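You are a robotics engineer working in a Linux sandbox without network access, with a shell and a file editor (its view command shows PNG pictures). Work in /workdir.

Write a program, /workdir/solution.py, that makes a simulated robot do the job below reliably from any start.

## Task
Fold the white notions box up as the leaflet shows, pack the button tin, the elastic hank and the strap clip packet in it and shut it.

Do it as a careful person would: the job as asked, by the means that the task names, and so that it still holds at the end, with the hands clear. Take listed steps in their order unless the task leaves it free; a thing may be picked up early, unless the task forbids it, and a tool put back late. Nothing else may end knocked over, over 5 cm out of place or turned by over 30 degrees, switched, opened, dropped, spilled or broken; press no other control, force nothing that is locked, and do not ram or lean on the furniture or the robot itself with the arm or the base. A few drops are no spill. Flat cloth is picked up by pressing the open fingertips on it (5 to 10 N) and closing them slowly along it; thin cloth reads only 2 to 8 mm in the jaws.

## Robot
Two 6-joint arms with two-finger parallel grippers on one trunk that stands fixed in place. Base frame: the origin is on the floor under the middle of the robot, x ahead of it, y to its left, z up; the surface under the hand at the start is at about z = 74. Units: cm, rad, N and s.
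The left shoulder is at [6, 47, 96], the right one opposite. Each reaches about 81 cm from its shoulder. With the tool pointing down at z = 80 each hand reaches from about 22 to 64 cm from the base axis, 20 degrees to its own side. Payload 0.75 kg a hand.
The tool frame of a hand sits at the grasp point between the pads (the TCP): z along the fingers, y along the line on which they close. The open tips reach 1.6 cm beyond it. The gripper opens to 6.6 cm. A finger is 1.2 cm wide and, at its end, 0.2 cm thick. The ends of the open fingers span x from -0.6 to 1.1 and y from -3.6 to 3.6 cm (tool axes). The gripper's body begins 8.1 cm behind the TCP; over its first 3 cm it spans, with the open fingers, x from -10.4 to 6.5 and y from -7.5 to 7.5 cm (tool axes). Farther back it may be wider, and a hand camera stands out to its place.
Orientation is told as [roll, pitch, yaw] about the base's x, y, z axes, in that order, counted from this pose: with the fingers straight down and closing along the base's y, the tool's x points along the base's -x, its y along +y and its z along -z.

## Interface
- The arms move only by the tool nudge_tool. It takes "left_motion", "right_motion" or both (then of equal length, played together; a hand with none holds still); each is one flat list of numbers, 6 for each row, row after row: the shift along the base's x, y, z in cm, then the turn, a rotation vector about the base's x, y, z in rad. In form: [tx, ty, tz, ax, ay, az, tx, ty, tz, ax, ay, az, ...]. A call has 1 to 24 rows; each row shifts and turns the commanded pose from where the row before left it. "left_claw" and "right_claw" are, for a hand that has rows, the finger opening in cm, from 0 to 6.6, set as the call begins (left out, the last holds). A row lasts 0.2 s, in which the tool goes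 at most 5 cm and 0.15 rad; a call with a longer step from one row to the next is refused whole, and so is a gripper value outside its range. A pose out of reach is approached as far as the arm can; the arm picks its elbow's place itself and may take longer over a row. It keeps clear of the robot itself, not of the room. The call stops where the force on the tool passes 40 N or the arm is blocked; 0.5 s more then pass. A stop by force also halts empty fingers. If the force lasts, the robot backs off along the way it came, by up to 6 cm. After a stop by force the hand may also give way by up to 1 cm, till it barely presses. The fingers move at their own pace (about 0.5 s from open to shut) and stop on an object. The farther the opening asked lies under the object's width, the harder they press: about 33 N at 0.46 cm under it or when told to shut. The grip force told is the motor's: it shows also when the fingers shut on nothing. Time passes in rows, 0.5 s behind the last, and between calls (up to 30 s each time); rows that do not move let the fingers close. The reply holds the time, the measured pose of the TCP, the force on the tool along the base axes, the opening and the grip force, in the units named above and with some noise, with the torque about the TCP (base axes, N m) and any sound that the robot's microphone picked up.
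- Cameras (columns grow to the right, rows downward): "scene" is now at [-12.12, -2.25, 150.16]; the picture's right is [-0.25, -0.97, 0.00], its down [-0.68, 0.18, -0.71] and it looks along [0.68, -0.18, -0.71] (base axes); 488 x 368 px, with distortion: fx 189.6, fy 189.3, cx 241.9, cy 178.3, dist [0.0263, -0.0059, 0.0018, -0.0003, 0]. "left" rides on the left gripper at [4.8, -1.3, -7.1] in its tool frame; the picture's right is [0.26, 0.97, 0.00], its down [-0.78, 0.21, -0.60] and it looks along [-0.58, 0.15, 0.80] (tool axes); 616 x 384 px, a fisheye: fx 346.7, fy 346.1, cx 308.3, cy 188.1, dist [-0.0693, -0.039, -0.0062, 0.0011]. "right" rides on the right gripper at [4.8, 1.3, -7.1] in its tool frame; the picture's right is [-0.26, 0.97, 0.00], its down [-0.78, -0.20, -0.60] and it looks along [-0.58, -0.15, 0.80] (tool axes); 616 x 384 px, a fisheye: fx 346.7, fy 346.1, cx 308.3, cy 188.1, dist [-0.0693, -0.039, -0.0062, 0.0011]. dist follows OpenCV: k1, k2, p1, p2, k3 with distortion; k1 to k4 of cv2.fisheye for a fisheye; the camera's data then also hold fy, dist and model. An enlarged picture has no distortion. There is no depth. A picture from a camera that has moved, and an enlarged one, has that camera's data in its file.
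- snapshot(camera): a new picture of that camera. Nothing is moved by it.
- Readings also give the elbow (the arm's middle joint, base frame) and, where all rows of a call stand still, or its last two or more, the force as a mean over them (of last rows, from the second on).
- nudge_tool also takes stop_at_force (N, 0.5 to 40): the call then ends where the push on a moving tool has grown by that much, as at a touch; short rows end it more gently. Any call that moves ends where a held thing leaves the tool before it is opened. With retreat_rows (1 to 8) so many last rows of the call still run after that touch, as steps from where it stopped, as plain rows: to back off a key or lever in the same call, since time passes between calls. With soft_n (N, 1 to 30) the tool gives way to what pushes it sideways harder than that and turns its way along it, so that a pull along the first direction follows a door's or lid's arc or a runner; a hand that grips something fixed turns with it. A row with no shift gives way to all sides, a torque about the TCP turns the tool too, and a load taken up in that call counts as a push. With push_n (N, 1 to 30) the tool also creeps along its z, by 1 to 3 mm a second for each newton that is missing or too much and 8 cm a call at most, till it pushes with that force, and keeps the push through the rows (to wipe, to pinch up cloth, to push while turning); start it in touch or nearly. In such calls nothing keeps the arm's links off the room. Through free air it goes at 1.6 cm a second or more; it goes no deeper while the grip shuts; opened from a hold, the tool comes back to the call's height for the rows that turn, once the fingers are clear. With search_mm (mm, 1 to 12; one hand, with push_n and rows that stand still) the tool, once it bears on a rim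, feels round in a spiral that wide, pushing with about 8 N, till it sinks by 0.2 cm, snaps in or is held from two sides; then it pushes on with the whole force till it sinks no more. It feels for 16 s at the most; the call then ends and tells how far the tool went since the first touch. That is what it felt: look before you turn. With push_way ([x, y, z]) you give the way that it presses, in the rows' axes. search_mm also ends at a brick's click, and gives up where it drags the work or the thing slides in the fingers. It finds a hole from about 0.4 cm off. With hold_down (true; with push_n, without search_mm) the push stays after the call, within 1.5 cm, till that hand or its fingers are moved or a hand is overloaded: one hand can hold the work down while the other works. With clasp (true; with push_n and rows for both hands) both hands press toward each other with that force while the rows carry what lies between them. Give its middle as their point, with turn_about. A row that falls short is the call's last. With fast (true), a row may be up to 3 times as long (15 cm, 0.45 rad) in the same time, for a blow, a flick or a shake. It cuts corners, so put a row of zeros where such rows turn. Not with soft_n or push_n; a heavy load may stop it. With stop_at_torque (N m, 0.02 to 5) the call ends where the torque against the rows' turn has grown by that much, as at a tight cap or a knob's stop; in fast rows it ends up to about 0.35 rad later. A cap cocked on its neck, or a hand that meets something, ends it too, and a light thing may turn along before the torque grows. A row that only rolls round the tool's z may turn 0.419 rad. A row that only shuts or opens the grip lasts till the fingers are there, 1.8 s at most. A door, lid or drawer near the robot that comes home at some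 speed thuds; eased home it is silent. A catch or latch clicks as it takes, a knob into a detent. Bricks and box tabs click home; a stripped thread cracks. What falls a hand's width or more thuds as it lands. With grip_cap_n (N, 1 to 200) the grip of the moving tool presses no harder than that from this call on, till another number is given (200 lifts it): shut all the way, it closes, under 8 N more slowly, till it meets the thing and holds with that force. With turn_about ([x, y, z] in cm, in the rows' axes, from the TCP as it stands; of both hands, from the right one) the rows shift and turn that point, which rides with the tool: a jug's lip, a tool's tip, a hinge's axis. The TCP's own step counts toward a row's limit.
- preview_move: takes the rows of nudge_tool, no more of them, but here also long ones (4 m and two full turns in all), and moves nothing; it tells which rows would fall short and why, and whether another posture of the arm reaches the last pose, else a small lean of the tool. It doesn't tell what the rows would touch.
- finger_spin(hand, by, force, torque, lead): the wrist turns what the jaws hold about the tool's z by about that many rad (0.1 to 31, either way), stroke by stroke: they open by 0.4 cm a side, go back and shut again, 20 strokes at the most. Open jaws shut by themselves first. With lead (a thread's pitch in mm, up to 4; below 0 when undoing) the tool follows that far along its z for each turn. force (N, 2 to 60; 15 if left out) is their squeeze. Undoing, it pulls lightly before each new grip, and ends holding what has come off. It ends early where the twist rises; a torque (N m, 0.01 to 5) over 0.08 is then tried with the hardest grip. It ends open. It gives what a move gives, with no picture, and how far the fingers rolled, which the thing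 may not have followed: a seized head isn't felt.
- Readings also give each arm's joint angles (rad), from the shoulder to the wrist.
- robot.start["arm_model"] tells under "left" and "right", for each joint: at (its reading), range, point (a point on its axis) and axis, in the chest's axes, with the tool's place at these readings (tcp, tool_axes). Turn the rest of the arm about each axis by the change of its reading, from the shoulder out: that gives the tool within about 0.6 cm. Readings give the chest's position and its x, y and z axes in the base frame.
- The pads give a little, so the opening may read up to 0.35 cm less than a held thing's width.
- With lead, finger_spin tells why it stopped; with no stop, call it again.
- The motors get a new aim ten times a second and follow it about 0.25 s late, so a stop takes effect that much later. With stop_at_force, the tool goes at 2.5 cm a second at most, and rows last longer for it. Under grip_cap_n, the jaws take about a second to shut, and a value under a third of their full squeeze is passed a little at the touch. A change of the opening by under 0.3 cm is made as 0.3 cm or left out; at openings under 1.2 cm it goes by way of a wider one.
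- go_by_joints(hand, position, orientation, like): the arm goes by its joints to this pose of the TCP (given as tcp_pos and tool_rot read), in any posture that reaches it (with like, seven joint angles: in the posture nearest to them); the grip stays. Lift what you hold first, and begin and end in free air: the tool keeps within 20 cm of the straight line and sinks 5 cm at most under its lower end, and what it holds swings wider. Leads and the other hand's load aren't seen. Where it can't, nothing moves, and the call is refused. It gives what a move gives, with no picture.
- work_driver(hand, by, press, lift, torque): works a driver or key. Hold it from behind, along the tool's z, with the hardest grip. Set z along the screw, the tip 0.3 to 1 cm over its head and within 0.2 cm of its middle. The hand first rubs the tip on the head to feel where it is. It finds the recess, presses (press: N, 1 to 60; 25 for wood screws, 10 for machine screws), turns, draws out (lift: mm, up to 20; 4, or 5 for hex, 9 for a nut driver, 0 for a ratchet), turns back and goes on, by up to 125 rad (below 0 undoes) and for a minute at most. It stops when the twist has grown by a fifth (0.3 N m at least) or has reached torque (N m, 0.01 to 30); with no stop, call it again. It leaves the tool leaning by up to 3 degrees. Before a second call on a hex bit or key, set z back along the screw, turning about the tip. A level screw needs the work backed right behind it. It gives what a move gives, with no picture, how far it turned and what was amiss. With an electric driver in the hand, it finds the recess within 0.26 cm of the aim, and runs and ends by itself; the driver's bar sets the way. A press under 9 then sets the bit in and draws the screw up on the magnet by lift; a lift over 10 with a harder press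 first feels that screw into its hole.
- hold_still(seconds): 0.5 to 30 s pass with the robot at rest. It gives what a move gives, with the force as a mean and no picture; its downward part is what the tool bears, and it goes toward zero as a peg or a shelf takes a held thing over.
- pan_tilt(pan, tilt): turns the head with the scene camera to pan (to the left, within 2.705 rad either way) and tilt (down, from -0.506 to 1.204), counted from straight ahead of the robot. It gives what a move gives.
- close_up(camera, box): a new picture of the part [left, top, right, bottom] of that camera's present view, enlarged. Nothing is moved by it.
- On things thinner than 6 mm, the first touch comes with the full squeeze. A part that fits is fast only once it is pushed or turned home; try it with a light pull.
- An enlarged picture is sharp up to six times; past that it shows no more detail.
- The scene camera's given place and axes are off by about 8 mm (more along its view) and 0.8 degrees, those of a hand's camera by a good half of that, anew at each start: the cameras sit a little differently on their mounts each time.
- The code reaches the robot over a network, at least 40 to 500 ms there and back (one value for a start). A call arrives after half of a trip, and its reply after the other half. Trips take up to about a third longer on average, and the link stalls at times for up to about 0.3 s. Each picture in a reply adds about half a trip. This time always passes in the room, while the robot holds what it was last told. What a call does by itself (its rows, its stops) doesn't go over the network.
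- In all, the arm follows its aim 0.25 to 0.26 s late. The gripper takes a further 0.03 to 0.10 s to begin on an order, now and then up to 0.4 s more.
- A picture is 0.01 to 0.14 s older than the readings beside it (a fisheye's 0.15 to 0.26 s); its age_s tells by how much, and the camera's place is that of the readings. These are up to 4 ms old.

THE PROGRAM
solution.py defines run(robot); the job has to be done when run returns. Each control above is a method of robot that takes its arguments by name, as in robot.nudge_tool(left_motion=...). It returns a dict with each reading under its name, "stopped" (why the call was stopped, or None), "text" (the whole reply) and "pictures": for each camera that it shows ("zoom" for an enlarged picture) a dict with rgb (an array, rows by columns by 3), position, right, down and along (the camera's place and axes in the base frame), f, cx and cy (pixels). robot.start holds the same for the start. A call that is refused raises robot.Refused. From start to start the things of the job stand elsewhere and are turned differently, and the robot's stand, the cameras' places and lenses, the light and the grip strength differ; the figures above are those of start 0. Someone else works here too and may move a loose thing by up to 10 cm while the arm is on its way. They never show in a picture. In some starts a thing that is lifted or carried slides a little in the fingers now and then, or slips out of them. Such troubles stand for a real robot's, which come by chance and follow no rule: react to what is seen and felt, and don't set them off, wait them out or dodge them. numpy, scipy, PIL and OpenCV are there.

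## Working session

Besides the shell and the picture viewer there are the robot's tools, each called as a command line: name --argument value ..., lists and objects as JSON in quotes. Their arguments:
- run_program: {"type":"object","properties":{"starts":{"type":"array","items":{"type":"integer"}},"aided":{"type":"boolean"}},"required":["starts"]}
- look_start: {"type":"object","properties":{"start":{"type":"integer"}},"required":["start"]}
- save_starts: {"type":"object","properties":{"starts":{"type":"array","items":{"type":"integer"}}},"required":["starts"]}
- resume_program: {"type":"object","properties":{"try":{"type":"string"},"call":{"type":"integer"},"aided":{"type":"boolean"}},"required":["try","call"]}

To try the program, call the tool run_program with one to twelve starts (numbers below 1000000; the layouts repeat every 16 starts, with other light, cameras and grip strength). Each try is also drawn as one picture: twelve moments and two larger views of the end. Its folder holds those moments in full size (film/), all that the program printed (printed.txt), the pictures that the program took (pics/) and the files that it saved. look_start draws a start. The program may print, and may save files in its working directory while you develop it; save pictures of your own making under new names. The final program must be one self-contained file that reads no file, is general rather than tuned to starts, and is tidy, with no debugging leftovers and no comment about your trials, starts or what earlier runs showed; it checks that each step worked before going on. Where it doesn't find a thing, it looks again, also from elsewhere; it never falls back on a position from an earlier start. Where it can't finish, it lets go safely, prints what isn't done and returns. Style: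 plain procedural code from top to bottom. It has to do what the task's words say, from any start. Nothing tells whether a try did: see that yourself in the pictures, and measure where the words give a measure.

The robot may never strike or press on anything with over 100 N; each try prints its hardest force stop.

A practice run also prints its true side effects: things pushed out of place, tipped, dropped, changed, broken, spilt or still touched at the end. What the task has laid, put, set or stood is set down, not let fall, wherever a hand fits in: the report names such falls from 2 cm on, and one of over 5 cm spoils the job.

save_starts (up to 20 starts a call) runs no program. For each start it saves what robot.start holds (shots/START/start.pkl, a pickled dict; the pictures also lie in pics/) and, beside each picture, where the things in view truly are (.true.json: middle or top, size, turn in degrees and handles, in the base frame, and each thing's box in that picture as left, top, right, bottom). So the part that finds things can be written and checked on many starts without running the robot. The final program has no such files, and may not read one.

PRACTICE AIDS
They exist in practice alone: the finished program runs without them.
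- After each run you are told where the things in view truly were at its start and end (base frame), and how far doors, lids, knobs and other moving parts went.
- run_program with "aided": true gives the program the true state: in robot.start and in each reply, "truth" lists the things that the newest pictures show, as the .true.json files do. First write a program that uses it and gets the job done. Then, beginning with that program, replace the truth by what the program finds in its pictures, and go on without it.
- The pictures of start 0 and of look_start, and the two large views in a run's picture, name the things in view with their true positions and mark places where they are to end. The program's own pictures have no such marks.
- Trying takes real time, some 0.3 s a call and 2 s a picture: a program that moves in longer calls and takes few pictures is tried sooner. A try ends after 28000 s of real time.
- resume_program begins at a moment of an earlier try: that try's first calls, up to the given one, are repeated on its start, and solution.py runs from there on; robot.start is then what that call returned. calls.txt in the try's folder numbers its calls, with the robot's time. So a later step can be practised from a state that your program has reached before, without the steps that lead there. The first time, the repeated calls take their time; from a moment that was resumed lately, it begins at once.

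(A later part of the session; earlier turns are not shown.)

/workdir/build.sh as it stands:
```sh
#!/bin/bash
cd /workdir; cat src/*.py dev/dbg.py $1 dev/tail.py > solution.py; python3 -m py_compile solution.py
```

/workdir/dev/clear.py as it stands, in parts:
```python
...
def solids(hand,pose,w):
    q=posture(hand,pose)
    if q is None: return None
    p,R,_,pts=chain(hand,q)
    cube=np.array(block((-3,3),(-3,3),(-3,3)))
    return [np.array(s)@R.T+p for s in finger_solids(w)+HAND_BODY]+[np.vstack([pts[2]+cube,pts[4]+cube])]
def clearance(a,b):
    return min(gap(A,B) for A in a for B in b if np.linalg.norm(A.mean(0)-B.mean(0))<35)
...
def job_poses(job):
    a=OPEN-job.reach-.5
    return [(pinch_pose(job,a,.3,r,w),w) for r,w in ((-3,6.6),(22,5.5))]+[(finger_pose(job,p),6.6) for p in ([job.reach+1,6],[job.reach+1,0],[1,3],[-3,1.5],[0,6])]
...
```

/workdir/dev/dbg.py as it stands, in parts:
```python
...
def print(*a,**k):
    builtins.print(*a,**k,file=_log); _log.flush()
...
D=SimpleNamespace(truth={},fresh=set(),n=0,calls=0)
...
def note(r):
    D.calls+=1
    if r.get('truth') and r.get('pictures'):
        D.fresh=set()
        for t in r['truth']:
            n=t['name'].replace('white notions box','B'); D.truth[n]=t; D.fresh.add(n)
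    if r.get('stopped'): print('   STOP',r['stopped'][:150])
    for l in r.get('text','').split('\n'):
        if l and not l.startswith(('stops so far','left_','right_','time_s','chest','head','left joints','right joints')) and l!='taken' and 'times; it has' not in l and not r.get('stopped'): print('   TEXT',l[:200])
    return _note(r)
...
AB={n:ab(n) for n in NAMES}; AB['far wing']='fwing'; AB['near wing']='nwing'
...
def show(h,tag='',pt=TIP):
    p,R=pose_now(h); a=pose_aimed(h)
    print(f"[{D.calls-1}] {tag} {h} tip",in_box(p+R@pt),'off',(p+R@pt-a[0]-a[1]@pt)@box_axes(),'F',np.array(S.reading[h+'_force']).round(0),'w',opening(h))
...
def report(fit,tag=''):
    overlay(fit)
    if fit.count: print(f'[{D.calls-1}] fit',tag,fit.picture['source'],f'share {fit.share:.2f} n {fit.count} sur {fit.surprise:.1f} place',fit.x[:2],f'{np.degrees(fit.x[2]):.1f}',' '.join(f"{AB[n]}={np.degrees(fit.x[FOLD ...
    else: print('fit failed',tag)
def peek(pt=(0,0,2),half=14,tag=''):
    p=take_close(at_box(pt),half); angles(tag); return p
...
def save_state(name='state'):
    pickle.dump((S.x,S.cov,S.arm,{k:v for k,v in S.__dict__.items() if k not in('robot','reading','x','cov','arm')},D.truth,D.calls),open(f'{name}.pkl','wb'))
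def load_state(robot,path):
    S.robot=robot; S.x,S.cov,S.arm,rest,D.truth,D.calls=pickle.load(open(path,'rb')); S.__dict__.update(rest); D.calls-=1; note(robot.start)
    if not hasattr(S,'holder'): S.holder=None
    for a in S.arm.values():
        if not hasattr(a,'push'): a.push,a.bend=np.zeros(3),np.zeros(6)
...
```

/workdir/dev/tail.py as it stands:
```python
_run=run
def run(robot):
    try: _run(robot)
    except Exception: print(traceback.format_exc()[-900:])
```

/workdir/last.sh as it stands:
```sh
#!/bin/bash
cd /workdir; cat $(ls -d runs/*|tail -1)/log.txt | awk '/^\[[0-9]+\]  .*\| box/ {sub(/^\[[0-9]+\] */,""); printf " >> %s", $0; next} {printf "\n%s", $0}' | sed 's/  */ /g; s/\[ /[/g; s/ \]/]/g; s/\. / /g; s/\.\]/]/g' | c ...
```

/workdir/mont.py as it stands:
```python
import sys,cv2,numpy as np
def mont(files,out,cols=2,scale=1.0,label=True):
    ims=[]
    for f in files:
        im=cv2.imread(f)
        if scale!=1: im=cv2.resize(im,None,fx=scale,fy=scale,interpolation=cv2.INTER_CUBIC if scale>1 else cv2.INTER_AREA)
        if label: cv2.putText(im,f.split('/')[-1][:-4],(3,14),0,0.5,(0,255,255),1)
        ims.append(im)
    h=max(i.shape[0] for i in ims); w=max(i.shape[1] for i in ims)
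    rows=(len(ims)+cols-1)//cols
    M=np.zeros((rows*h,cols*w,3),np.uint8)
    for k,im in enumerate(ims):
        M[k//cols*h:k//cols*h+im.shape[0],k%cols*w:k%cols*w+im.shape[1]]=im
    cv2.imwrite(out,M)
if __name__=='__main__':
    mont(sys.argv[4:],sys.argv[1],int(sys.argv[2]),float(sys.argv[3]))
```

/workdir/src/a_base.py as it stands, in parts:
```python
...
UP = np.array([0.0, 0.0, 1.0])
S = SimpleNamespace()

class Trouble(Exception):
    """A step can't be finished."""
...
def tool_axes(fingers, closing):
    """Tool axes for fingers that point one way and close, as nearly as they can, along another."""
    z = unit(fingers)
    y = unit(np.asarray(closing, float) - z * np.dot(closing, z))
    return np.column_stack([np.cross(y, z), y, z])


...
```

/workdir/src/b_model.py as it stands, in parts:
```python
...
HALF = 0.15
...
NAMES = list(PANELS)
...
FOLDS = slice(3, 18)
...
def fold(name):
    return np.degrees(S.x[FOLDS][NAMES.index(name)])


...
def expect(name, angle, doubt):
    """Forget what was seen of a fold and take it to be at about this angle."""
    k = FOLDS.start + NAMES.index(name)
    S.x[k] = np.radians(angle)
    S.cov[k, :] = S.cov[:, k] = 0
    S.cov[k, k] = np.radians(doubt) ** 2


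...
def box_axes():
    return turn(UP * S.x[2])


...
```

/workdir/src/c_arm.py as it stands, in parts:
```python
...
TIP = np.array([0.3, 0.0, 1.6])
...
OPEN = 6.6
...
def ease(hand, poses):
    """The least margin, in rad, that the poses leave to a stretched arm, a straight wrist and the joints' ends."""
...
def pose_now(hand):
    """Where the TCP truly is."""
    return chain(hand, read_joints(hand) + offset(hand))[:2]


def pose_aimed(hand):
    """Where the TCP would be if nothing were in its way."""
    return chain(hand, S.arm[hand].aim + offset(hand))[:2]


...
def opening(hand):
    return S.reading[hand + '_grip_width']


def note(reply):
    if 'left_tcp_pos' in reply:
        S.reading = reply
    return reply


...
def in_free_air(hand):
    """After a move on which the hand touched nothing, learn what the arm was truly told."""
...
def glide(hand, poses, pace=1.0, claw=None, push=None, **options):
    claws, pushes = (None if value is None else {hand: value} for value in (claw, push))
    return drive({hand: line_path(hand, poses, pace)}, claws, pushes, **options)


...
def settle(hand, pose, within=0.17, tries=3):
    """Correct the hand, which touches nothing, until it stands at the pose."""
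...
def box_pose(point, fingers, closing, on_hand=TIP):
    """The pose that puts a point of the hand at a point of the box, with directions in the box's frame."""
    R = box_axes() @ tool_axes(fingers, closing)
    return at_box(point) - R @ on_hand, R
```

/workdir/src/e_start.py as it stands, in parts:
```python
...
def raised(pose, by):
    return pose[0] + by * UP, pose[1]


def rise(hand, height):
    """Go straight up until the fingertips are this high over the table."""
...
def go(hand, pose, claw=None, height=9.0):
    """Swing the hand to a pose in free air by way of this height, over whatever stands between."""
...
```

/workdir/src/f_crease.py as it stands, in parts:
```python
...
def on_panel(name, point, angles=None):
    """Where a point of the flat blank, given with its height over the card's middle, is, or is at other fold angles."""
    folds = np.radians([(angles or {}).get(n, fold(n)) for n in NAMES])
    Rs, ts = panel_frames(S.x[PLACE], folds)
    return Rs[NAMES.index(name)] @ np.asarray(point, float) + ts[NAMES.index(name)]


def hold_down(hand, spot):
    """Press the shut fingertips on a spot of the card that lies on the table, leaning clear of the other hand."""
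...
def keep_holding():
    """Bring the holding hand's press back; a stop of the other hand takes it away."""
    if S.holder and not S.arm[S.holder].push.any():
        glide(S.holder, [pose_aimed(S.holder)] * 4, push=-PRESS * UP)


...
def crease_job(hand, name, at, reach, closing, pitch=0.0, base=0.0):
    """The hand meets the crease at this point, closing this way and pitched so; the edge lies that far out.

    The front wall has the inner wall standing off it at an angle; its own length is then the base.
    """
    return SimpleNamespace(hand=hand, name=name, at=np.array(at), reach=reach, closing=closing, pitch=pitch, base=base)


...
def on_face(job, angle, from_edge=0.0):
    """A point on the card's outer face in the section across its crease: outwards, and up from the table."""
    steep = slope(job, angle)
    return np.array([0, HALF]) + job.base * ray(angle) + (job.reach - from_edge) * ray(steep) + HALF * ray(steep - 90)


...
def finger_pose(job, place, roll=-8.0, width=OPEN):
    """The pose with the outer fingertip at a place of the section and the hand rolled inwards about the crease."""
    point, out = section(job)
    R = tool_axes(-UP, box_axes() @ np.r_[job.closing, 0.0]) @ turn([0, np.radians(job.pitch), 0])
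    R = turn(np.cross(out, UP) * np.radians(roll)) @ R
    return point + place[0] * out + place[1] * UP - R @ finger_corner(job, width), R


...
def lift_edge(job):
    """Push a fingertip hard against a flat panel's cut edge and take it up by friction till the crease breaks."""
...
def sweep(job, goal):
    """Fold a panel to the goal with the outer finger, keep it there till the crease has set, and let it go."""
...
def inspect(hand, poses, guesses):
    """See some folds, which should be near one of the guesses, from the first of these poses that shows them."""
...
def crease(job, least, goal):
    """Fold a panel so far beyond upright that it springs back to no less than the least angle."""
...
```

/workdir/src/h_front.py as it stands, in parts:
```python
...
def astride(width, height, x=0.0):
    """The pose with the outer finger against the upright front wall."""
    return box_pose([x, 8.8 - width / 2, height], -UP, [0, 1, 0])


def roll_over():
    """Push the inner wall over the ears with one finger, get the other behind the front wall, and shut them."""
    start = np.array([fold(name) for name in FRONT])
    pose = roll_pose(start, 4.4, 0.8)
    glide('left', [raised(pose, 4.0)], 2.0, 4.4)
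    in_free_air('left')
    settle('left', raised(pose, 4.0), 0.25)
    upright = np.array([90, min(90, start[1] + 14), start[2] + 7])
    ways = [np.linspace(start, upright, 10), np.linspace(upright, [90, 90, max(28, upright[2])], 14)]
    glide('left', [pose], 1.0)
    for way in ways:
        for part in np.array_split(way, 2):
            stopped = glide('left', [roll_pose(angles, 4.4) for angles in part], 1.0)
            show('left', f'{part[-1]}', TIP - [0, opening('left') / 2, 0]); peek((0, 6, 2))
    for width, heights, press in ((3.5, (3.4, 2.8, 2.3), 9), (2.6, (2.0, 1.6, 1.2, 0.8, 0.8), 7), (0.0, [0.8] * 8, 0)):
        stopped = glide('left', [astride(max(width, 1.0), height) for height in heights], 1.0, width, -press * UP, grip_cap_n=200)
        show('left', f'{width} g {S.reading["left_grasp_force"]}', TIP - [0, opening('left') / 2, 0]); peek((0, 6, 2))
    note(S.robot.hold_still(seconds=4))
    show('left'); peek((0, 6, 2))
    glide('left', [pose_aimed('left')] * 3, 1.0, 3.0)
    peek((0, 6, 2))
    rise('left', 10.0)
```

```bash
cd /workdir && ls runs/055_start10; grep -ril click runs/055_start10 | head; tail -32 runs/055_start10/calls.txt | cut -c1-200; cd runs/055_start10/pics; python3 /workdir/mont.py /workdir/tmp/m.png 2 1.0 $(ls *zoom.png | tail -4 | head -2) $(ls *left.png | tail -3 | head -2)
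```

```text
calls.txt
film
film.png
fit_298.pkl
fit_300.pkl
fit_302.pkl
fit_304.pkl
log.txt
ov_298_left.jpg
ov_298_poor.jpg
ov_300_left.jpg
ov_300_poor.jpg
ov_302_poor.jpg
ov_304_left.jpg
ov_304_poor.jpg
ov_304_scene.jpg
pics
printed.txt
solution.py
runs/055_start10/fit_302.pkl
runs/055_start10/fit_304.pkl
273 537.7 s nudge_tool
274 537.8 s snapshot
275 538.8 s nudge_tool
276 540.4 s nudge_tool
277 542.0 s nudge_tool
278 542.1 s close_up
279 543.8 s nudge_tool
280 543.9 s close_up
281 545.9 s nudge_tool
282 546.0 s close_up
283 548.0 s nudge_tool
284 548.1 s close_up
285 550.0 s nudge_tool
286 550.1 s close_up
287 551.7 s nudge_tool
288 551.8 s close_up
289 554.6 s nudge_tool
290 554.7 s close_up
291 559.4 s hold_still
292 559.5 s close_up
293 560.9 s nudge_tool
294 561.0 s close_up
295 562.6 s nudge_tool
296 563.9 s nudge_tool
297 564.6 s nudge_tool
298 564.7 s snapshot
299 566.9 s nudge_tool
300 566.9 s snapshot
301 569.6 s nudge_tool
302 569.7 s snapshot
303 570.9 s snapshot
304 571.1 s close_up
```

View /workdir/tmp/m.png

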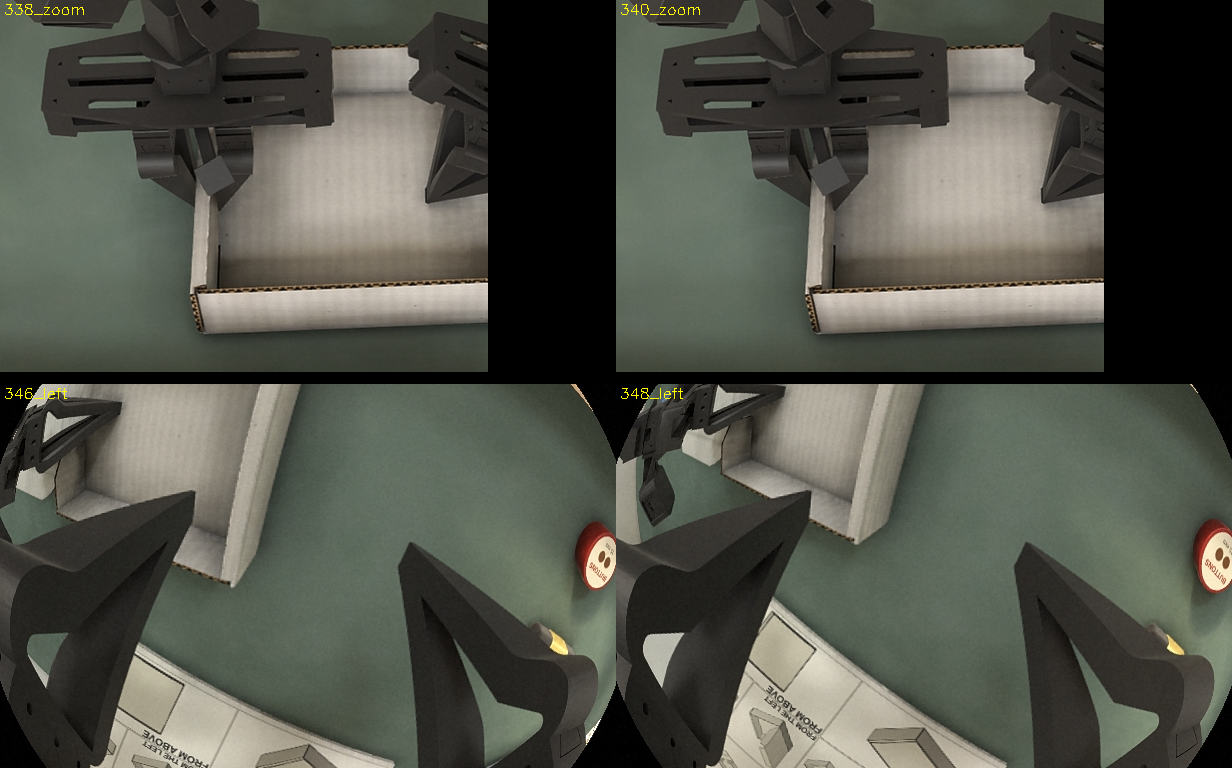

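```bash
cd /workdir && cat > dev/e30.py <<'E'
def run(robot):
    load_state(robot,'/workdir/runs/054_start10/state2.pkl')
    D.only=('FW','WT','IW','FS','NS')
    global note
    _n=note
    def note(r):
        if 'click' in r['text'].lower() or 'sound' in r['text'].lower(): print('SOUND',D.calls,[l for l in r['text'].split('\n') if 'click' in l or 'sound' in l.lower()])
        return _n(r)
    roll_over()
    print(S.reading.keys()); print(S.reading['text'])
    for x in (0,4.5,-4.5):
        top=box_pose([x,8.3,4.6],-UP,[1,0,0])
        go('left',raised(top,1.5),0.0,7); settle('left',raised(top,1.5))
        glide('left',[top]*2,1.0); glide('left',[top]*5,push=-20*UP)
        show('left','pressed'); peek((0,6,2))
        glide('left',[raised(top,2)],push=0); in_free_air('left'); peek((0,6,2))
    save_state('state'); print('saved at',D.calls-1)
E
./build.sh dev/e30.py
```

```text
(no output)
```

resume_program --try "054_start10" --call 274 --aided true

```text
start 10: the program ran to its end; ended at 585 s after 44 calls; force stops 0; side effects: notions box is still touched; picture: runs/056_start10/film.png
truly, at the start (base frame, cm): white notions box middle [40.4, 8.5, 74.1], turned 180.0 degrees; button tin middle [33.7, 36.0, 75.0], turned -88.0 degrees; white notions box inside top [40.4, 8.3, 74.3], turned 180.0 degrees; elastic hank middle [44.0, 38.2, 74.9], turned -96.0 degrees; strap clip packet middle [42.7, -33.1, 75.0], turned -77.0 degrees; white notions box inner wall middle [40.4, 24.2, 74.1], turned to 0.0 degrees (shut 90.0, open 0.0); white notions box wall top middle [40.4, 21.8, 74.1], turned to -0.0 degrees (shut 90.0, open 0.0); white notions box front wall middle [40.4, 19.3, 74.1], turned to -0.0 degrees (shut 90.0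, open 0.0); white notions box right front ear middle [30.1, 19.5, 74.1], turned to -0.0 degrees (shut 90.0, open 0.0); white notions box left front ear middle [50.7, 19.5, 74.1], turned to -0.0 degrees (shut 90.0, open 0.0); white notions box right back ear middle [30.1, -2.3, 74.1], turned to 0.0 degrees (shut 90.0, open 0.0); white notions box right side middle [30.1, 8.5, 74.1], turned to 0.0 degrees (shut 90.0, open 0.0); white notions box right lid wing middle [31.0, -12.9, 74.1], turned to 0.0 degrees (shut 90.0, open 0.0); white notions box back wall middle [40.4, -2.4, 74.1], turned to -0.0 degrees (shut 90.0, open 0.0); white notions box lid middle [40.4, -12.7, 74.1], turned to 0.0 degrees (shut 90.0, open 0.0); white notions box left side middle [50.7, 8.4, 74.1], turned to 0.0 degrees (shut 90.0, open 0.0)
truly, at the end (base frame, cm): white notions box middle [37.8, 3.3, 74.1], turned -177.0 degrees; button tin middle [33.7, 36.0, 75.0], turned -88.0 degrees; white notions box inside top [37.8, 3.2, 74.3], turned -177.0 degrees; elastic hank middle [44.0, 38.2, 74.9], turned -96.0 degrees; strap clip packet middle [42.7, -33.1, 75.0], turned -77.0 degrees; white notions box back wall middle [38.4, -7.5, 74.1], turned to 0.0 degrees (shut 90.0, open 0.0); white notions box right front ear middle [31.9, 11.5, 76.3], turned to 87.3 degrees (shut 90.0, open 0.0); white notions box inner wall middle [37.3, 12.7, 78.5], turned to 63.1 degrees (shut 90.0, open 0.0); white notions box left back ear middle [44.0, -4.7, 76.4], turned to 88.9 degrees (shut 90.0, open 0.0); white notions box right back ear middle [32.6, -5.5, 76.3], turned to 85.1 degrees (shut 90.0, open 0.0); white notions box wall top middle [37.1, 14.8, 77.6], turned to 54.2 degrees (shut 90.0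, open 0.0); white notions box front wall middle [37.2, 13.5, 75.7], turned to 46.6 degrees (shut 90.0, open 0.0); white notions box left side middle [46.0, 3.8, 76.3], turned to 87.7 degrees (shut 90.0, open 0.0); white notions box right side middle [29.7, 2.9, 76.3], turned to 90.6 degrees (shut 90.0, open 0.0); white notions box left front ear middle [42.8, 12.1, 76.4], turned to 87.1 degrees (shut 90.0, open 0.0); white notions box lid middle [39.0, -17.8, 74.1], turned to -0.0 degrees (shut 90.0, open 0.0)
truly, parts that move: white notions box inner wall turns from 90 (shut) to 0 (open) degrees: 0 at the start, 0 to 109.8 on the way, 63.1 at the end; white notions box wall top turns from 90 (shut) to 0 (open) degrees: -0 at the start, -0 to 97.7 on the way, 54.2 at the end; white notions box front wall turns from 90 (shut) to 0 (open) degrees: -0 at the start, -0 to 90.6 on the way, 46.6 at the end; white notions box right front ear turns from 90 (shut) to 0 (open) degrees: -0 at the start, -0 to 90.1 on the way, 87.3 at the end; white notions box left front ear turns from 90 (shut) to 0 (open) degrees: -0 at the start, -0 to 90.1 on the way, 87.1 at the end; white notions box right back ear turns from 90 (shut) to 0 (open) degrees: 0 at the start, 0 to 85.2 on the way, 85.1 at the end; white notions box right side turns from 90 (shut) to 0 (open) degrees: 0 at the start, 0 to 90.6 on the way, 90.6 at the end; white notions box right lid wing turns from 90 (shut) to 0 (open) degrees: 0 at the start, 0 to 0 on the way, 0 at the end
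```

```bash
cd /workdir && ./last.sh 430 | tail -n +6
```

```text
[285] 3.5 g 1.1 left tip [-0.19 5.52 1.79] off [-0.19 0.24 -0.51] F [2 -2 6] w 3.55 >> FS=90 NS=90 FW=88 WT=98 IW=42 | box [37.7, 3.3] 3 
 STOP stopped in row 3 (left hand): the held thing left the tool; the commanded pose is now the measured one
[287] 2.6 g 1.4 left tip [-0.32 6.25 1.12] off [-0 -0 -0] F [1 -2 1] w 2.48 >> FS=90 NS=90 FW=88 WT=97 IW=58 | box [37.7, 3.4] 3 
[289] 0.0 g 20.3 left tip [-0.27 6.82 1.21] off [-0.27 -0.57 0.41] F [7 -8 0] w 1.83 >> FS=89 NS=90 FW=88 WT=85 IW=79 | box [37.7, 3.3] 3 
[291] left tip [-0.13 8.1 1.23] off [-0.13 -0.2 0.43] F [5 -7 0] w 0.84 >> FS=89 NS=90 FW=90 WT=70 IW=110 | box [37.8, 3.3] 3 >> FS=89 NS=90 FW=90 WT=70 IW=108 | box [37.8, 3.3] 3 
dict_keys(['stopped', 'text', 'time_s', 'left_tcp_pos', 'left_tool_rot', 'left_force', 'left_moment', 'left_grip_width', 'left_grasp_force', 'left_joint angles', 'left_elbow', 'right_tcp_pos', 'right_tool_rot', 'right_force', 'right_moment', 'right_grip_width', 'right_grasp_force', 'right_joint angles', 'right_elbow', "left joints allow a turn about the tool's z of", 'chest position', 'chest axes', 'head pan, tilt', 'truth', '
time_s: 562.2
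left_tcp_pos: [37.38, 12.65, 85.86]
left_tool_rot: [-0.03, 0.11, 0.14]
left_force: [0.7, 0.1, -6.2]
left_moment: [-0.14, -0.13, 0.04]
left_grip_width: 3.04
left_grasp_force: 0.0
left_joint angles: [0.785, 0.532, 0.0, 1.491, 0.115, 1.164, 0.876]
left_elbow: [20.4, 32.59, 118.79]
right_tcp_pos: [38.08, -1.48, 75.4]
right_tool_rot: [0.587, -0.037, 0.112]
right_force: [0.7, 1.2, 0.6]
right_moment: [0.01, 0.07, 0.0]
right_grip_width: 0.0
right_grasp_force: 21.9
right_joint angles: [0.812, 0.801, 0.0, 1.525, 0.862, 0.56, -0.002]
right_elbow: [23.71, -28.41, 112.6]
left joints allow a turn about the tool's z of: [3.84, -2.094]
chest position: [0.0, 0.0, 96.0]
chest axes: [[1.0, 0.0, 0.0], [0.0, 1.0, 0.0], [0.0, 0.0, 1.0]]
head pan, tilt: [0.0, 0.902]
[299] pressed left tip [-0.08 8.33 4.47] off [-0.08 0.03 -0.13] F [-6 4 21] w 0.0 >> FS=90 NS=90 FW=51 WT=56 IW=68 | box [37.8, 3.3] 3 >> FS=88 NS=90 FW=50 WT=54 IW=63 | box [37.8, 3.3] 3 
[307] pressed left tip [4.45 8.33 4.47] off [-0.05 0.03 -0.13] F [-4 2 23] w 0.0 >> FS=90 NS=90 FW=48 WT=56 IW=68 | box [37.8, 3.3] 3 >> FS=88 NS=90 FW=47 WT=54 IW=63 | box [37.8, 3.3] 3 
[315] pressed left tip [-4.52 8.25 4.53] off [-0.02 -0.05 -0.07] F [-2 2 23] w 0.0 >> FS=90 NS=90 FW=47 WT=56 IW=69 | box [37.8, 3.3] 3 >> FS=88 NS=91 FW=47 WT=54 IW=63 | box [37.8, 3.3] 3 
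saved at 318
```

```bash
cd /workdir && python3 - <<'E'
s=open('src/h_front.py').read()
i=s.index("    for width, heights, press in")
s=s[:i]+'''    for width, heights, press in ((3.5, (3.4, 2.8, 2.3), 9), (2.6, (1.8, 1.3, 0.9, 0.5, 0.5), 7), (2.6, [0.5] * 3, 4), (0.0, [0.5] * 10, 0)):
        stopped = glide('left', [astride(max(width, 1.0), height) for height in heights], 1.0, width, -press * UP, grip_cap_n=200)
        show('left', f'{width} g {S.reading["left_grasp_force"]}', TIP - [0, opening('left') / 2, 0]); peek((0, 6, 2))
'''
open('src/h_front.py','w').write(s)
s=open('dev/dbg.py').read()
s=s.replace("""    if r.get('stopped'): print""","""    if 'click' in r.get('text','').lower(): print('   CLICK',[l for l in r['text'].split('\\n') if 'click' in l.lower()],[k for k in r if 'sound' in k])
    if r.get('stopped'): print""")
open('dev/dbg.py','w').write(s)
E
cat > dev/e31.py <<'E'
def st(tag=''):
    show('left', f'{tag} g {S.reading["left_grasp_force"]}'); peek((0, 6, 2))
def run(robot):
    load_state(robot,'/workdir/runs/054_start10/state2.pkl')
    D.only=('FW','WT','IW')
    roll_over()
    note(robot.hold_still(seconds=3)); st('held')
    save_state('state'); print('saved at',D.calls-1)
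    glide('left',[astride(1.0,0.5)]*4,1.0,1.5); st('open')
    glide('left',[astride(1.0,2.5)],1.0); st('up')
    glide('left',[astride(1.0,2.5)]*6,1.0,0.0,grip_cap_n=10); st('cap')
    for h in (2.0,1.5,1.0,0.5):
        glide('left',[astride(1.0,h)]*3,1.0,push=-20*UP); st(h)
    glide('left',[pose_aimed('left')]*4,1.0,3.0,0); st('open')
E
./build.sh dev/e31.py
```

```text
(no output)
```

resume_program --try "054_start10" --call 274 --aided true

```text
start 10: the program ran to its end; ended at 571 s after 36 calls; force stops 1, the hardest at 40 N; side effects: notions box is still touched; picture: runs/057_start10/film.png
truly, at the start (base frame, cm): white notions box middle [40.4, 8.5, 74.1], turned 180.0 degrees; button tin middle [33.7, 36.0, 75.0], turned -88.0 degrees; white notions box inside top [40.4, 8.3, 74.3], turned 180.0 degrees; elastic hank middle [44.0, 38.2, 74.9], turned -96.0 degrees; strap clip packet middle [42.7, -33.1, 75.0], turned -77.0 degrees; white notions box inner wall middle [40.4, 24.2, 74.1], turned to 0.0 degrees (shut 90.0, open 0.0); white notions box wall top middle [40.4, 21.8, 74.1], turned to -0.0 degrees (shut 90.0, open 0.0); white notions box front wall middle [40.4, 19.3, 74.1], turned to -0.0 degrees (shut 90.0, open 0.0); white notions box right front ear middle [30.1, 19.5, 74.1], turned to -0.0 degrees (shut 90.0, open 0.0); white notions box left front ear middle [50.7, 19.5, 74.1], turned to -0.0 degrees (shut 90.0, open 0.0); white notions box right back ear middle [30.1, -2.3, 74.1], turned to 0.0 degrees (shut 90.0, open 0.0); white notions box right side middle [30.1, 8.5, 74.1], turned to 0.0 degrees (shut 90.0, open 0.0); white notions box right lid wing middle [31.0, -12.9, 74.1], turned to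 0.0 degrees (shut 90.0, open 0.0); white notions box back wall middle [40.4, -2.4, 74.1], turned to -0.0 degrees (shut 90.0, open 0.0); white notions box lid middle [40.4, -12.7, 74.1], turned to 0.0 degrees (shut 90.0, open 0.0); white notions box left side middle [50.7, 8.4, 74.1], turned to 0.0 degrees (shut 90.0, open 0.0)
truly, at the end (base frame, cm): white notions box middle [37.9, 3.1, 74.1], turned -177.0 degrees; button tin middle [33.7, 36.0, 75.0], turned -88.0 degrees; white notions box inside top [37.9, 2.9, 74.3], turned -177.0 degrees; elastic hank middle [44.0, 38.2, 74.9], turned -96.0 degrees; strap clip packet middle [42.7, -33.1, 75.0], turned -77.0 degrees; white notions box front wall middle [37.5, 11.8, 76.3], turned to 89.4 degrees (shut 90.0, open 0.0); white notions box inner wall middle [37.6, 11.0, 76.4], turned to 98.1 degrees (shut 90.0, open 0.0); white notions box wall top middle [37.5, 11.4, 78.5], turned to 80.9 degrees (shut 90.0, open 0.0); white notions box right front ear middle [32.1, 11.2, 76.3], turned to 89.6 degrees (shut 90.0, open 0.0); white notions box left front ear middle [43.0, 11.7, 76.3], turned to 89.5 degrees (shut 90.0, open 0.0); white notions box back wall middle [38.4, -7.7, 74.1], turned to 0.0 degrees (shut 90.0, open 0.0); white notions box left back ear middle [44.0, -5.0, 76.3], turned to 88.8 degrees (shut 90.0, open 0.0); white notions box right back ear middle [32.6, -5.7, 76.3], turned to 85.0 degrees (shut 90.0, open 0.0); white notions box left side middle [46.1, 3.5, 76.3], turned to 89.8 degrees (shut 90.0, open 0.0); white notions box right side middle [29.8, 2.7, 76.3], turned to 90.2 degrees (shut 90.0, open 0.0); white notions box lid middle [38.9, -18.0, 74.1], turned to -0.0 degrees (shut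 90.0, open 0.0)
truly, parts that move: white notions box inner wall turns from 90 (shut) to 0 (open) degrees: 0 at the start, 0 to 110.3 on the way, 98.1 at the end; white notions box wall top turns from 90 (shut) to 0 (open) degrees: -0 at the start, -0 to 97.6 on the way, 80.9 at the end; white notions box front wall turns from 90 (shut) to 0 (open) degrees: -0 at the start, -0 to 90.6 on the way, 89.4 at the end; white notions box right front ear turns from 90 (shut) to 0 (open) degrees: -0 at the start, -0 to 90.1 on the way, 89.6 at the end; white notions box left front ear turns from 90 (shut) to 0 (open) degrees: -0 at the start, -0 to 90.1 on the way, 89.5 at the end; white notions box right back ear turns from 90 (shut) to 0 (open) degrees: 0 at the start, 0 to 85.2 on the way, 85 at the end; white notions box right side turns from 90 (shut) to 0 (open) degrees: 0 at the start, 0 to 90.2 on the way, 90.2 at the end; white notions box right lid wing turns from 90 (shut) to 0 (open) degrees: 0 at the start, 0 to 0 on the way, 0 at the end
```

```bash
cd /workdir && ./last.sh 230 | tail -n +6
```

```text
[285] 3.5 g 1.2 left tip [-0.32 5.54 1.66] off [-0.32 0.27 -0.64] F [0 -0 6] w 3.55 >> FW=88 WT=98 IW=44 | box [37.7, 3.3] 3 
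 STOP stopped in row 3 (left hand): the held thing left the tool; the commanded pose is now the measured one
[287] 2.6 g 1.5 left tip [-0.33 6.2 0.73] off [-0 -0 -0] F [2 -2 2] w 2.51 >> FW=88 WT=97 IW=60 | box [37.7, 3.4] 3 
[289] 2.6 g 3.1 left tip [-0.24 6.18 0.23] off [-0.24 -0.06 -0.27] F [2 -2 6] w 2.53 >> FW=88 WT=97 IW=60 | box [37.7, 3.4] 3 
[291] 0.0 g 15.7 left tip [-0.08 7.77 0.43] off [-0.08 -0.11 -0.07] F [-2 1 -5] w 0.85 >> FW=90 WT=71 IW=109 | box [37.8, 3.4] 3 
[293] held g 15.8 left tip [-0.01 8.16 0.51] off [-0.01 -0.14 0.01] F [-1 -0 -5] w 0.85 >> FW=90 WT=71 IW=109 | box [37.8, 3.4] 3 1
saved at 294
[295] open g 0.0 left tip [0.13 7.97 0.53] off [0.13 -0.33 0.03] F [4 -4 -5] w 1.45 >> FW=90 WT=70 IW=108 | box [37.8, 3.4] 3 
[297] up g 0.1 left tip [0.15 8.04 2.48] off [0.15 -0.26 -0.02] F [7 -6 -6] w 1.45 >> FW=90 WT=70 IW=108 | box [37.8, 3.4] 3 
[299] cap g 14.7 left tip [0.01 8.11 2.54] off [0.01 -0.19 0.04] F [2 -2 1] w 0.86 >> FW=90 WT=70 IW=110 | box [37.8, 3.3] 3 
 CLICK ['heard: click, click'] []
 TEXT heard: click, click
[301] 2.0 g 17.2 left tip [0.06 8.18 2.04] off [0.06 -0.12 0.04] F [-1 0 25] w 0.92 >> FW=90 WT=81 IW=100 | box [37.8, 3.3] 3 
[303] 1.5 g 15.2 left tip [0.02 8.21 1.45] off [0.02 -0.1 -0.05] F [1 -1 23] w 0.89 >> FW=90 WT=81 IW=100 | box [37.8, 3.3] 3 
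[305] 1.0 g 15.7 left tip [-0.03 8.18 0.85] off [-0.03 -0.12 -0.15] F [-2 1 24] w 0.89 >> FW=90 WT=81 IW=99 | box [37.8, 3.3] 3 
[307] 0.5 g 15.4 left tip [-0.08 8.17 0.4] off [-0.08 -0.13 -0.1] F [1 -2 23] w 0.88 >> FW=90 WT=81 IW=99 | box [37.8, 3.3] 3 
 STOP stopped in row 2 (left hand): the force on the tool passed its limit at 40 N (the readings are from after the stop); the commanded pose is now the mea
[309] open g 0.1 left tip [-0.05 8.67 0.25] off [0 0 -0] F [0 -0 0] w 2.68 >> FW=89 WT=81 IW=98 | box [37.9, 3.1] 3 
```

```bash
cd /workdir && cat dev/clear.py tmp/c1.py dev/lib.py
```

```text
exec(open('/workdir/dev/lib.py').read())
from scipy.optimize import nnls
import pickle, itertools
np.set_printoptions(precision=2,suppress=True,linewidth=200)
st=pickle.load(open('/workdir/shots/10/start.pkl','rb'))
S.robot=SimpleNamespace(start=st); S.reading=st; reset_belief(); S.arm={h:load_arm(h) for h in HANDS}
S.x[PLACE]=38,3.5,0
def gap(A,B):
    c=A.mean(0); A=A-c; B=B-c
    M=np.vstack([np.hstack([A.T,-B.T]),np.r_[np.full(len(A),300.),np.zeros(len(B))],np.r_[np.zeros(len(A)),np.full(len(B),300.)]])
    return nnls(M,np.array([0,0,0,300.,300.]),maxiter=500)[1]
def solids(hand,pose,w):
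    q=posture(hand,pose)
    if q is None: return None
    p,R,_,pts=chain(hand,q)
    cube=np.array(block((-3,3),(-3,3),(-3,3)))
    return [np.array(s)@R.T+p for s in finger_solids(w)+HAND_BODY]+[np.vstack([pts[2]+cube,pts[4]+cube])]
def clearance(a,b):
    return min(gap(A,B) for A in a for B in b if np.linalg.norm(A.mean(0)-B.mean(0))<35)
def pinch_pose(job,inward,height,roll,width):
    r=np.radians(roll)
    return finger_pose(job,[-inward+width*np.cos(r),height+width*np.sin(r)],roll,width)
def job_poses(job):
    a=OPEN-job.reach-.5
    return [(pinch_pose(job,a,.3,r,w),w) for r,w in ((-3,6.6),(22,5.5))]+[(finger_pose(job,p),6.6) for p in ([job.reach+1,6],[job.reach+1,0],[1,3],[-3,1.5],[0,6])]
def holder_pose(hand,spot,az,lean,roll):
    point=at_box([*spot,.3])
    away=turn(UP*np.radians(az))@unit((point-SHOULDER[hand])*[1,1,0])
    R=tool_axes(away*np.sin(np.radians(lean))-UP*np.cos(np.radians(lean)),np.cross(UP,away))@turn([0,0,np.radians(roll)])
    return tip_pose(point,R)
def search(jobs,hand,spots,azs=(0,),leans=(25,35),rolls=(0,90,-90,150,-150),top=8):
    W=[[solids(j.hand,p,w) for p,w in job_poses(j)] for j in jobs]
    for j in jobs: print(j.name,'ease',ease(j.hand,[p for p,w in job_poses(j)]))
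    res=[]
    for spot,az,lean,roll in itertools.product(spots,azs,leans,rolls):
        pose=holder_pose(hand,spot,az,lean,roll); e=ease(hand,[pose])
        if e<.12: continue
        H=solids(hand,pose,0); low=min(s[:,2].min() for s in H[2:])-TABLE; xmin=min(s[:,0].min() for s in H[:6])
        c=[min(clearance(H,w) for w in Wj) for Wj in W]
        res.append((min(c),c,spot,az,lean,roll,e,low,xmin))
    res.sort(key=lambda r:-r[0])
    for r in res[:top]: print(np.array(r[1]),r[2:6],'ease %.2f low %.1f xmin %.1f'%r[6:])
    return res
exec(open('/workdir/dev/clear.py').read())
for spot in ((0,-4),(0,-2),(0,0)):
  H=solids('right',box_pose([*spot,.45],[0,.7,-1],[0,1,0]),0)
  for cl in ((0,1),(0,-1)):
    job=crease_job('left','front wall',(0,8.65),8.95,cl,0)
    for roll in (-8,-25):
        P=[finger_pose(job,p,roll) for p in ((10,0),(6,5),(1,7.5),(-3,6.5),(-3,9))]
        W=[solids('left',p,6.6) for p in P]
        Q=[finger_pose(job,p,roll,4.0) for p in ((3,7),(1,4),(0.2,2),(-1,1))]
        print(spot,cl,roll,'ease %.2f %.2f'%(ease('left',P),ease('left',Q)),[None if w is None else round(clearance(H,w),1) for w in W],[round(clearance(H,solids('left',p,4.0)),1) for p in Q])
import glob,pickle,sys
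_src=''.join(open(f).read() for f in sorted(glob.glob('/workdir/src/*.py')))
exec(_src)
np.set_printoptions(precision=2,suppress=True,linewidth=200)
```

```bash
cd /workdir && cat > tmp/c2.py <<'E'
exec(open('/workdir/dev/clear.py').read())
jobs=[crease_job('right','near wing',(-7.7,-22),3.45,(1,0),16),crease_job('right','far wing',(7.7,-22),3.45,(1,0),16),crease_job('right','near wing',(-7.7,-24),3.45,(1,0),16),crease_job('right','far wing',(7.7,-24),3.45,(1,0),16),crease_job('right','far wing',(7.7,-24),3.45,(1,0),0),
 crease_job('right','flap',(0,-29.28),3.32,(0,1),0),crease_job('right','flap',(0,-29.28),3.32,(0,1),16),crease_job('right','flap',(0,-29.28),3.32,(0,-1),0)]
for j in jobs:
    P=job_poses(j)+[(finger_pose(j,p,r),6.6) for p,r in (([0.5, 6.5], -8), ([3.0, 10.0], 8), ([0.0, 14.0], -12))]
    W=[solids(j.hand,p,w) for p,w in P]
    print(j.name,j.at,j.closing,j.pitch,'ease %.2f'%ease(j.hand,[p for p,w in P]),'xmin %.1f'%min(s[:,0].min() for w in W if w for s in w[:6]))
    for spot in ((0,-14),(0,-15.5)):
        pose=box_pose([*spot,.45],[0,-.7,-1],[0,1,0]); H=solids('left',pose,0)
        print('   ',spot,'ease %.2f'%ease('left',[pose]),[None if w is None else round(clearance(H,w),1) for w in W])
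E
python3 tmp/c2.py
```

```text
near wing [ -7.7 -22. ] (1, 0) 16 ease 0.10 xmin 19.7
    (0, -14) ease 0.18 [5.4, 3.9, 6.2, 6.3, 3.4, 3.3, 4.2, 4.5, 5.6, 6.9]
    (0, -15.5) ease 0.13 [4.6, 2.4, 4.8, 4.9, 2.2, 1.9, 2.9, 3.4, 4.4, 5.6]
far wing [  7.7 -22. ] (1, 0) 16 ease 0.08 xmin 33.0
    (0, -14) ease 0.18 [5.4, 3.8, 6.1, 6.4, 3.3, 3.3, 4.1, 4.5, 5.6, 6.9]
    (0, -15.5) ease 0.13 [4.5, 2.4, 4.7, 5.6, 2.1, 1.9, 2.9, 3.3, 4.4, 5.6]
near wing [ -7.7 -24. ] (1, 0) 16 ease 0.08 xmin 19.7
    (0, -14) ease 0.18 [6.9, 5.8, 7.7, 7.7, 5.2, 5.2, 5.8, 6.1, 7.2, 8.7]
    (0, -15.5) ease 0.13 [5.8, 4.3, 6.6, 6.7, 3.8, 3.8, 4.6, 4.9, 6.0, 7.3]
far wing [  7.7 -24. ] (1, 0) 16 ease 0.06 xmin 33.0
    (0, -14) ease 0.18 [6.9, 5.8, 7.6, 7.6, 5.2, 5.2, 5.8, 6.1, 7.2, 8.7]
    (0, -15.5) ease 0.13 [5.7, 4.3, 6.6, 6.7, 3.8, 3.8, 4.5, 4.9, 6.0, 7.3]
far wing [  7.7 -24. ] (1, 0) 0 ease 0.33 xmin 33.1
    (0, -14) ease 0.18 [5.1, 3.5, 5.9, 6.2, 3.5, 3.2, 3.5, 3.8, 4.9, 8.8]
    (0, -15.5) ease 0.13 [4.3, 2.2, 5.1, 5.2, 2.3, 1.7, 2.2, 2.6, 3.8, 7.7]
flap [  0.   -29.28] (0, 1) 0 ease 0.48 xmin 32.0
    (0, -14) ease 0.18 [7.9, 3.5, 10.2, 9.4, 6.1, 1.9, 6.3, 6.9, 7.3, 8.3]
    (0, -15.5) ease 0.13 [6.4, 2.6, 8.8, 7.9, 4.6, 0.4, 4.9, 5.4, 6.1, 6.9]
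flap [  0.   -29.28] (0, 1) 16 ease 0.47 xmin 33.8
    (0, -14) ease 0.18 [7.9, 3.2, 9.9, 9.4, 5.9, 1.9, 6.1, 6.7, 7.1, 8.3]
    (0, -15.5) ease 0.13 [6.4, 2.3, 8.5, 7.9, 4.4, 0.4, 4.7, 5.3, 5.9, 6.9]
flap [  0.   -29.28] (0, -1) 0 ease 0.22 xmin 27.2
    (0, -14) ease 0.18 [7.9, 3.5, 10.2, 9.4, 6.1, 1.9, 6.3, 6.9, 7.3, 8.3]
    (0, -15.5) ease 0.13 [6.4, 2.6, 8.8, 7.9, 4.6, 0.4, 4.9, 5.4, 6.1, 6.9]
```

```bash
cd /workdir && cat > src/h_front.py <<'E'
# ---------------------------------------------------------------- the front wall

FRONT = ('front wall', 'wall top', 'inner wall')
FRONT_LIFT = crease_job('left', 'wall top', (0, 12.95), 4.65, (0, 1))
FRONT_SWEEP = crease_job('left', 'front wall', (0, 8.65), 4.65, (0, 1), base=4.3)


def look_at_front(*guesses):
    poses = [finger_pose(FRONT_SWEEP, place, roll) for place, roll in (([7, 10], -12), ([10, 12], -25), ([4, 15], -10))]
    go('left', poses[0], OPEN, 10.0)
    inspect('left', poses, [dict(zip(FRONT, angles)) for angles in guesses])


def roll_pose(angles, width, gap=0.0):
    """The pose with the inner fingertip on the inner wall's outer face, for these angles of the three creases."""
    point = on_panel('inner wall', [0, 16.5, -HALF - gap], dict(zip(FRONT, angles)))
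    lean = np.radians(np.interp(sum(angles), [200, 260], [20, 0]))
    R = box_axes() @ tool_axes([0, -np.sin(lean), -np.cos(lean)], [0, 1, 0])
    corner = np.array([TIP[0], -width / 2 - np.interp(sum(angles), [150, 200], [0.2, 0]), TIP[2]])
    return point - R @ corner, R


def astride(width, height):
    """The pose with the outer finger against the upright front wall."""
    return box_pose([0, 8.75 - width / 2, height], -UP, [0, 1, 0])


def roll_over():
    """Push the inner wall over the ears with one finger, get the other behind the front wall, and shut them."""
    start = np.array([fold(name) for name in FRONT])
    pose = roll_pose(start, 4.4, 0.8)
    glide('left', [raised(pose, 4.0)], 2.0, 4.4)
    in_free_air('left')
    settle('left', raised(pose, 4.0), 0.25)
    upright = np.array([90, min(90, start[1] + 14), start[2] + 7])
    way = np.vstack([np.linspace(start, upright, 10), np.linspace(upright, [90, 90, max(28, upright[2])], 14)])
    glide('left', [pose], 1.0)
    glide('left', [roll_pose(angles, 4.4) for angles in way], 1.0)
    glide('left', [astride(3.5, height) for height in (3.4, 2.8, 2.3)], 1.0, 3.5, -9 * UP)
    glide('left', [astride(2.6, height) for height in (1.8, 1.3, 0.9)], 1.0, 2.6, -6 * UP)
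    glide('left', [astride(2.6, 0.55)] * 3, 1.0, push=0)
    for _ in range(3):
        glide('left', [astride(1.0, 0.55)] * 10, 1.0, 0.0, grip_cap_n=200)
        show('left', f'g {S.reading["left_grasp_force"]}'); peek((0, 6, 2))
        if opening('left') < 1.1:
            return True
    return False


def seat_tabs():
    """Draw the lightly shut fingers down the double wall, so that the inner wall's tabs click into their slots."""
    clicks = S.clicks
    for cap in (10, 14, 7):
        glide('left', [pose_aimed('left')] * 3, 1.0, 1.5)
        glide('left', [astride(1.0, 2.7)], 1.0)
        glide('left', [astride(1.0, 2.7)] * 6, 1.0, 0.0, grip_cap_n=cap)
        glide('left', [astride(1.0, 2.7)] * 2 + [astride(1.0, 1.6)], 0.25, push=-(10 + cap) * UP)
        show('left', f'g {S.reading["left_grasp_force"]}'); peek((0, 6, 2))
        glide('left', [pose_now('left')] * 3, 1.0, push=0)
        if S.clicks >= clicks + 2:
            break
    return S.clicks > clicks


def fold_front():
    look_at_front((0, 0, 0))
    for _ in range(9):
        start = tuple(fold(name) for name in FRONT)
        keep_holding()
        if on_face(FRONT_SWEEP, start[0])[1] < 0.45:
            lift_edge(FRONT_LIFT)
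            look_at_front((0, 18, 0), (0, 0, 0), (12, 0, 0), (0, 0, 22))
        elif start[0] < 35:
            sweep(FRONT_SWEEP, 92)
            look_at_front((50, 18, 0), (30, 40, 0), start)
        else:
            clicks = S.clicks
            if roll_over():
                seat_tabs()
            glide('left', [pose_aimed('left')] * 3, 1.0, 3.0)
            rise('left', 9.0)
            if S.clicks > clicks:
                for name, angle in zip(FRONT, (89.5, 82, 98)):
                    expect(name, angle, 1)
                return
            look_at_front((50, 55, 55), (50, 55, 30), start)
    raise Trouble('the tabs of the front wall do not click home')


E
python3 - <<'E'
s=open('/workdir/src/c_arm.py').read()
s=s.replace("""        S.reading = reply
""","""        S.reading = reply
    S.clicks += sum(line.count('click') for line in reply['text'].splitlines() if line.startswith('heard'))
""")
open('/workdir/src/c_arm.py','w').write(s)
s=open('/workdir/src/a_base.py').read()
s=s.replace("S = SimpleNamespace()","S = SimpleNamespace(clicks=0, holder=None)")
open('/workdir/src/a_base.py','w').write(s)
s=open('/workdir/dev/dbg.py').read()
s=s.replace("""    if 'click' in r.get('text','').lower(): print('   CLICK',[l for l in r['text'].split('\\n') if 'click' in l.lower()],[k for k in r if 'sound' in k])
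""","")
open('/workdir/dev/dbg.py','w').write(s)
E
cat > dev/e32.py <<'E'
def run(robot):
    load_state(robot,'/workdir/runs/053_start10/state.pkl')
    global trace
    _t=trace
    trace=lambda job,tag,pk=False: _t(job,tag,pk) if pk else None
    D.only=('FW','WT','IW')
    fold_front()
    save_state(); print('saved at',D.calls-1)
    D.only=('fwing','nwing','flap','lid','BW')
    hold_down('left',(0,-14))
    for job,goal in ((crease_job('right','near wing',(-7.7,-23),3.45,(1,0)),146),(crease_job('right','far wing',(7.7,-23),3.45,(1,0)),155),(crease_job('right','flap',(0,-29.28),3.32,(0,1)),155)):
        crease(job,84,goal)
    save_state('state2'); print('saved at',D.calls-1)
E
python3 - <<'E'
s=open('/workdir/dev/dbg.py').read()
s=s.replace("""for k,n in enumerate(NAMES) if abs(fit.x[FOLDS][k])>.03))""","""for k,n in enumerate(NAMES) if abs(fit.x[FOLDS][k])>.03 and (D.only is None or AB[n] in D.only)))""")
open('/workdir/dev/dbg.py','w').write(s)
E
./build.sh dev/e32.py
```

```text
(no output)
```

resume_program --try "053_start10" --call 248 --aided true

```text
start 10: the program ran to its end; ended at 566 s after 41 calls; force stops 1, the hardest at 40 N; side effects: none; picture: runs/058_start10/film.png
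truly, at the start (base frame, cm): white notions box middle [40.4, 8.5, 74.1], turned 180.0 degrees; button tin middle [33.7, 36.0, 75.0], turned -88.0 degrees; white notions box inside top [40.4, 8.3, 74.3], turned 180.0 degrees; elastic hank middle [44.0, 38.2, 74.9], turned -96.0 degrees; strap clip packet middle [42.7, -33.1, 75.0], turned -77.0 degrees; white notions box inner wall middle [40.4, 24.2, 74.1], turned to 0.0 degrees (shut 90.0, open 0.0); white notions box wall top middle [40.4, 21.8, 74.1], turned to -0.0 degrees (shut 90.0, open 0.0); white notions box front wall middle [40.4, 19.3, 74.1], turned to -0.0 degrees (shut 90.0, open 0.0); white notions box right front ear middle [30.1, 19.5, 74.1], turned to -0.0 degrees (shut 90.0, open 0.0); white notions box left front ear middle [50.7, 19.5, 74.1], turned to -0.0 degrees (shut 90.0, open 0.0); white notions box right back ear middle [30.1, -2.3, 74.1], turned to 0.0 degrees (shut 90.0, open 0.0); white notions box right side middle [30.1, 8.5, 74.1], turned to 0.0 degrees (shut 90.0, open 0.0); white notions box right lid wing middle [31.0, -12.9, 74.1], turned to 0.0 degrees (shut 90.0, open 0.0); white notions box back wall middle [40.4, -2.4, 74.1], turned to -0.0 degrees (shut 90.0, open 0.0); white notions box lid middle [40.4, -12.7, 74.1], turned to 0.0 degrees (shut 90.0, open 0.0); white notions box left side middle [50.7, 8.4, 74.1], turned to 0.0 degrees (shut 90.0, open 0.0)
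truly, at the end (base frame, cm): white notions box middle [38.9, 2.5, 74.1], turned -178.0 degrees; button tin middle [33.7, 36.0, 75.0], turned -88.0 degrees; white notions box inside top [38.9, 2.3, 74.3], turned -178.0 degrees; elastic hank middle [44.0, 38.2, 74.9], turned -96.0 degrees; strap clip packet middle [42.7, -33.8, 75.0], turned -84.0 degrees; white notions box back wall middle [39.3, -8.3, 74.1], turned to 0.0 degrees (shut 90.0, open 0.0); white notions box left back ear middle [44.9, -5.7, 76.3], turned to 88.9 degrees (shut 90.0, open 0.0); white notions box right back ear middle [33.5, -6.3, 76.3], turned to 85.0 degrees (shut 90.0, open 0.0); white notions box left side middle [47.0, 2.8, 76.3], turned to 89.5 degrees (shut 90.0, open 0.0); white notions box right side middle [30.7, 2.2, 76.3], turned to 90.0 degrees (shut 90.0, open 0.0); white notions box wall top middle [38.6, 10.8, 78.5], turned to 81.3 degrees (shut 90.0, open 0.0); white notions box inner wall middle [38.6, 10.4, 76.4], turned to 97.6 degrees (shut 90.0, open 0.0); white notions box front wall middle [38.5, 11.2, 76.3], turned to 89.4 degrees (shut 90.0, open 0.0); white notions box left front ear middle [44.0, 11.0, 76.3], turned to 89.5 degrees (shut 90.0, open 0.0); white notions box right front ear middle [33.1, 10.6, 76.3], turned to 89.5 degrees (shut 90.0, open 0.0); white notions box lid middle [39.7, -18.6, 74.1], turned to -0.0 degrees (shut 90.0, open 0.0)
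truly, parts that move: white notions box inner wall turns from 90 (shut) to 0 (open) degrees: 0 at the start, -0.1 to 110.6 on the way, 97.6 at the end; white notions box wall top turns from 90 (shut) to 0 (open) degrees: -0 at the start, -0.1 to 97.7 on the way, 81.3 at the end; white notions box front wall turns from 90 (shut) to 0 (open) degrees: -0 at the start, -0.1 to 90.6 on the way, 89.4 at the end; white notions box right front ear turns from 90 (shut) to 0 (open) degrees: -0 at the start, -0 to 90.1 on the way, 89.5 at the end; white notions box left front ear turns from 90 (shut) to 0 (open) degrees: -0 at the start, -0 to 90.1 on the way, 89.5 at the end; white notions box right back ear turns from 90 (shut) to 0 (open) degrees: 0 at the start, 0 to 85.2 on the way, 85 at the end; white notions box right side turns from 90 (shut) to 0 (open) degrees: 0 at the start, 0 to 92.1 on the way, 90 at the end; white notions box right lid wing turns from 90 (shut) to 0 (open) degrees: 0 at the start, 0 to 0 on the way, 0 at the end
```

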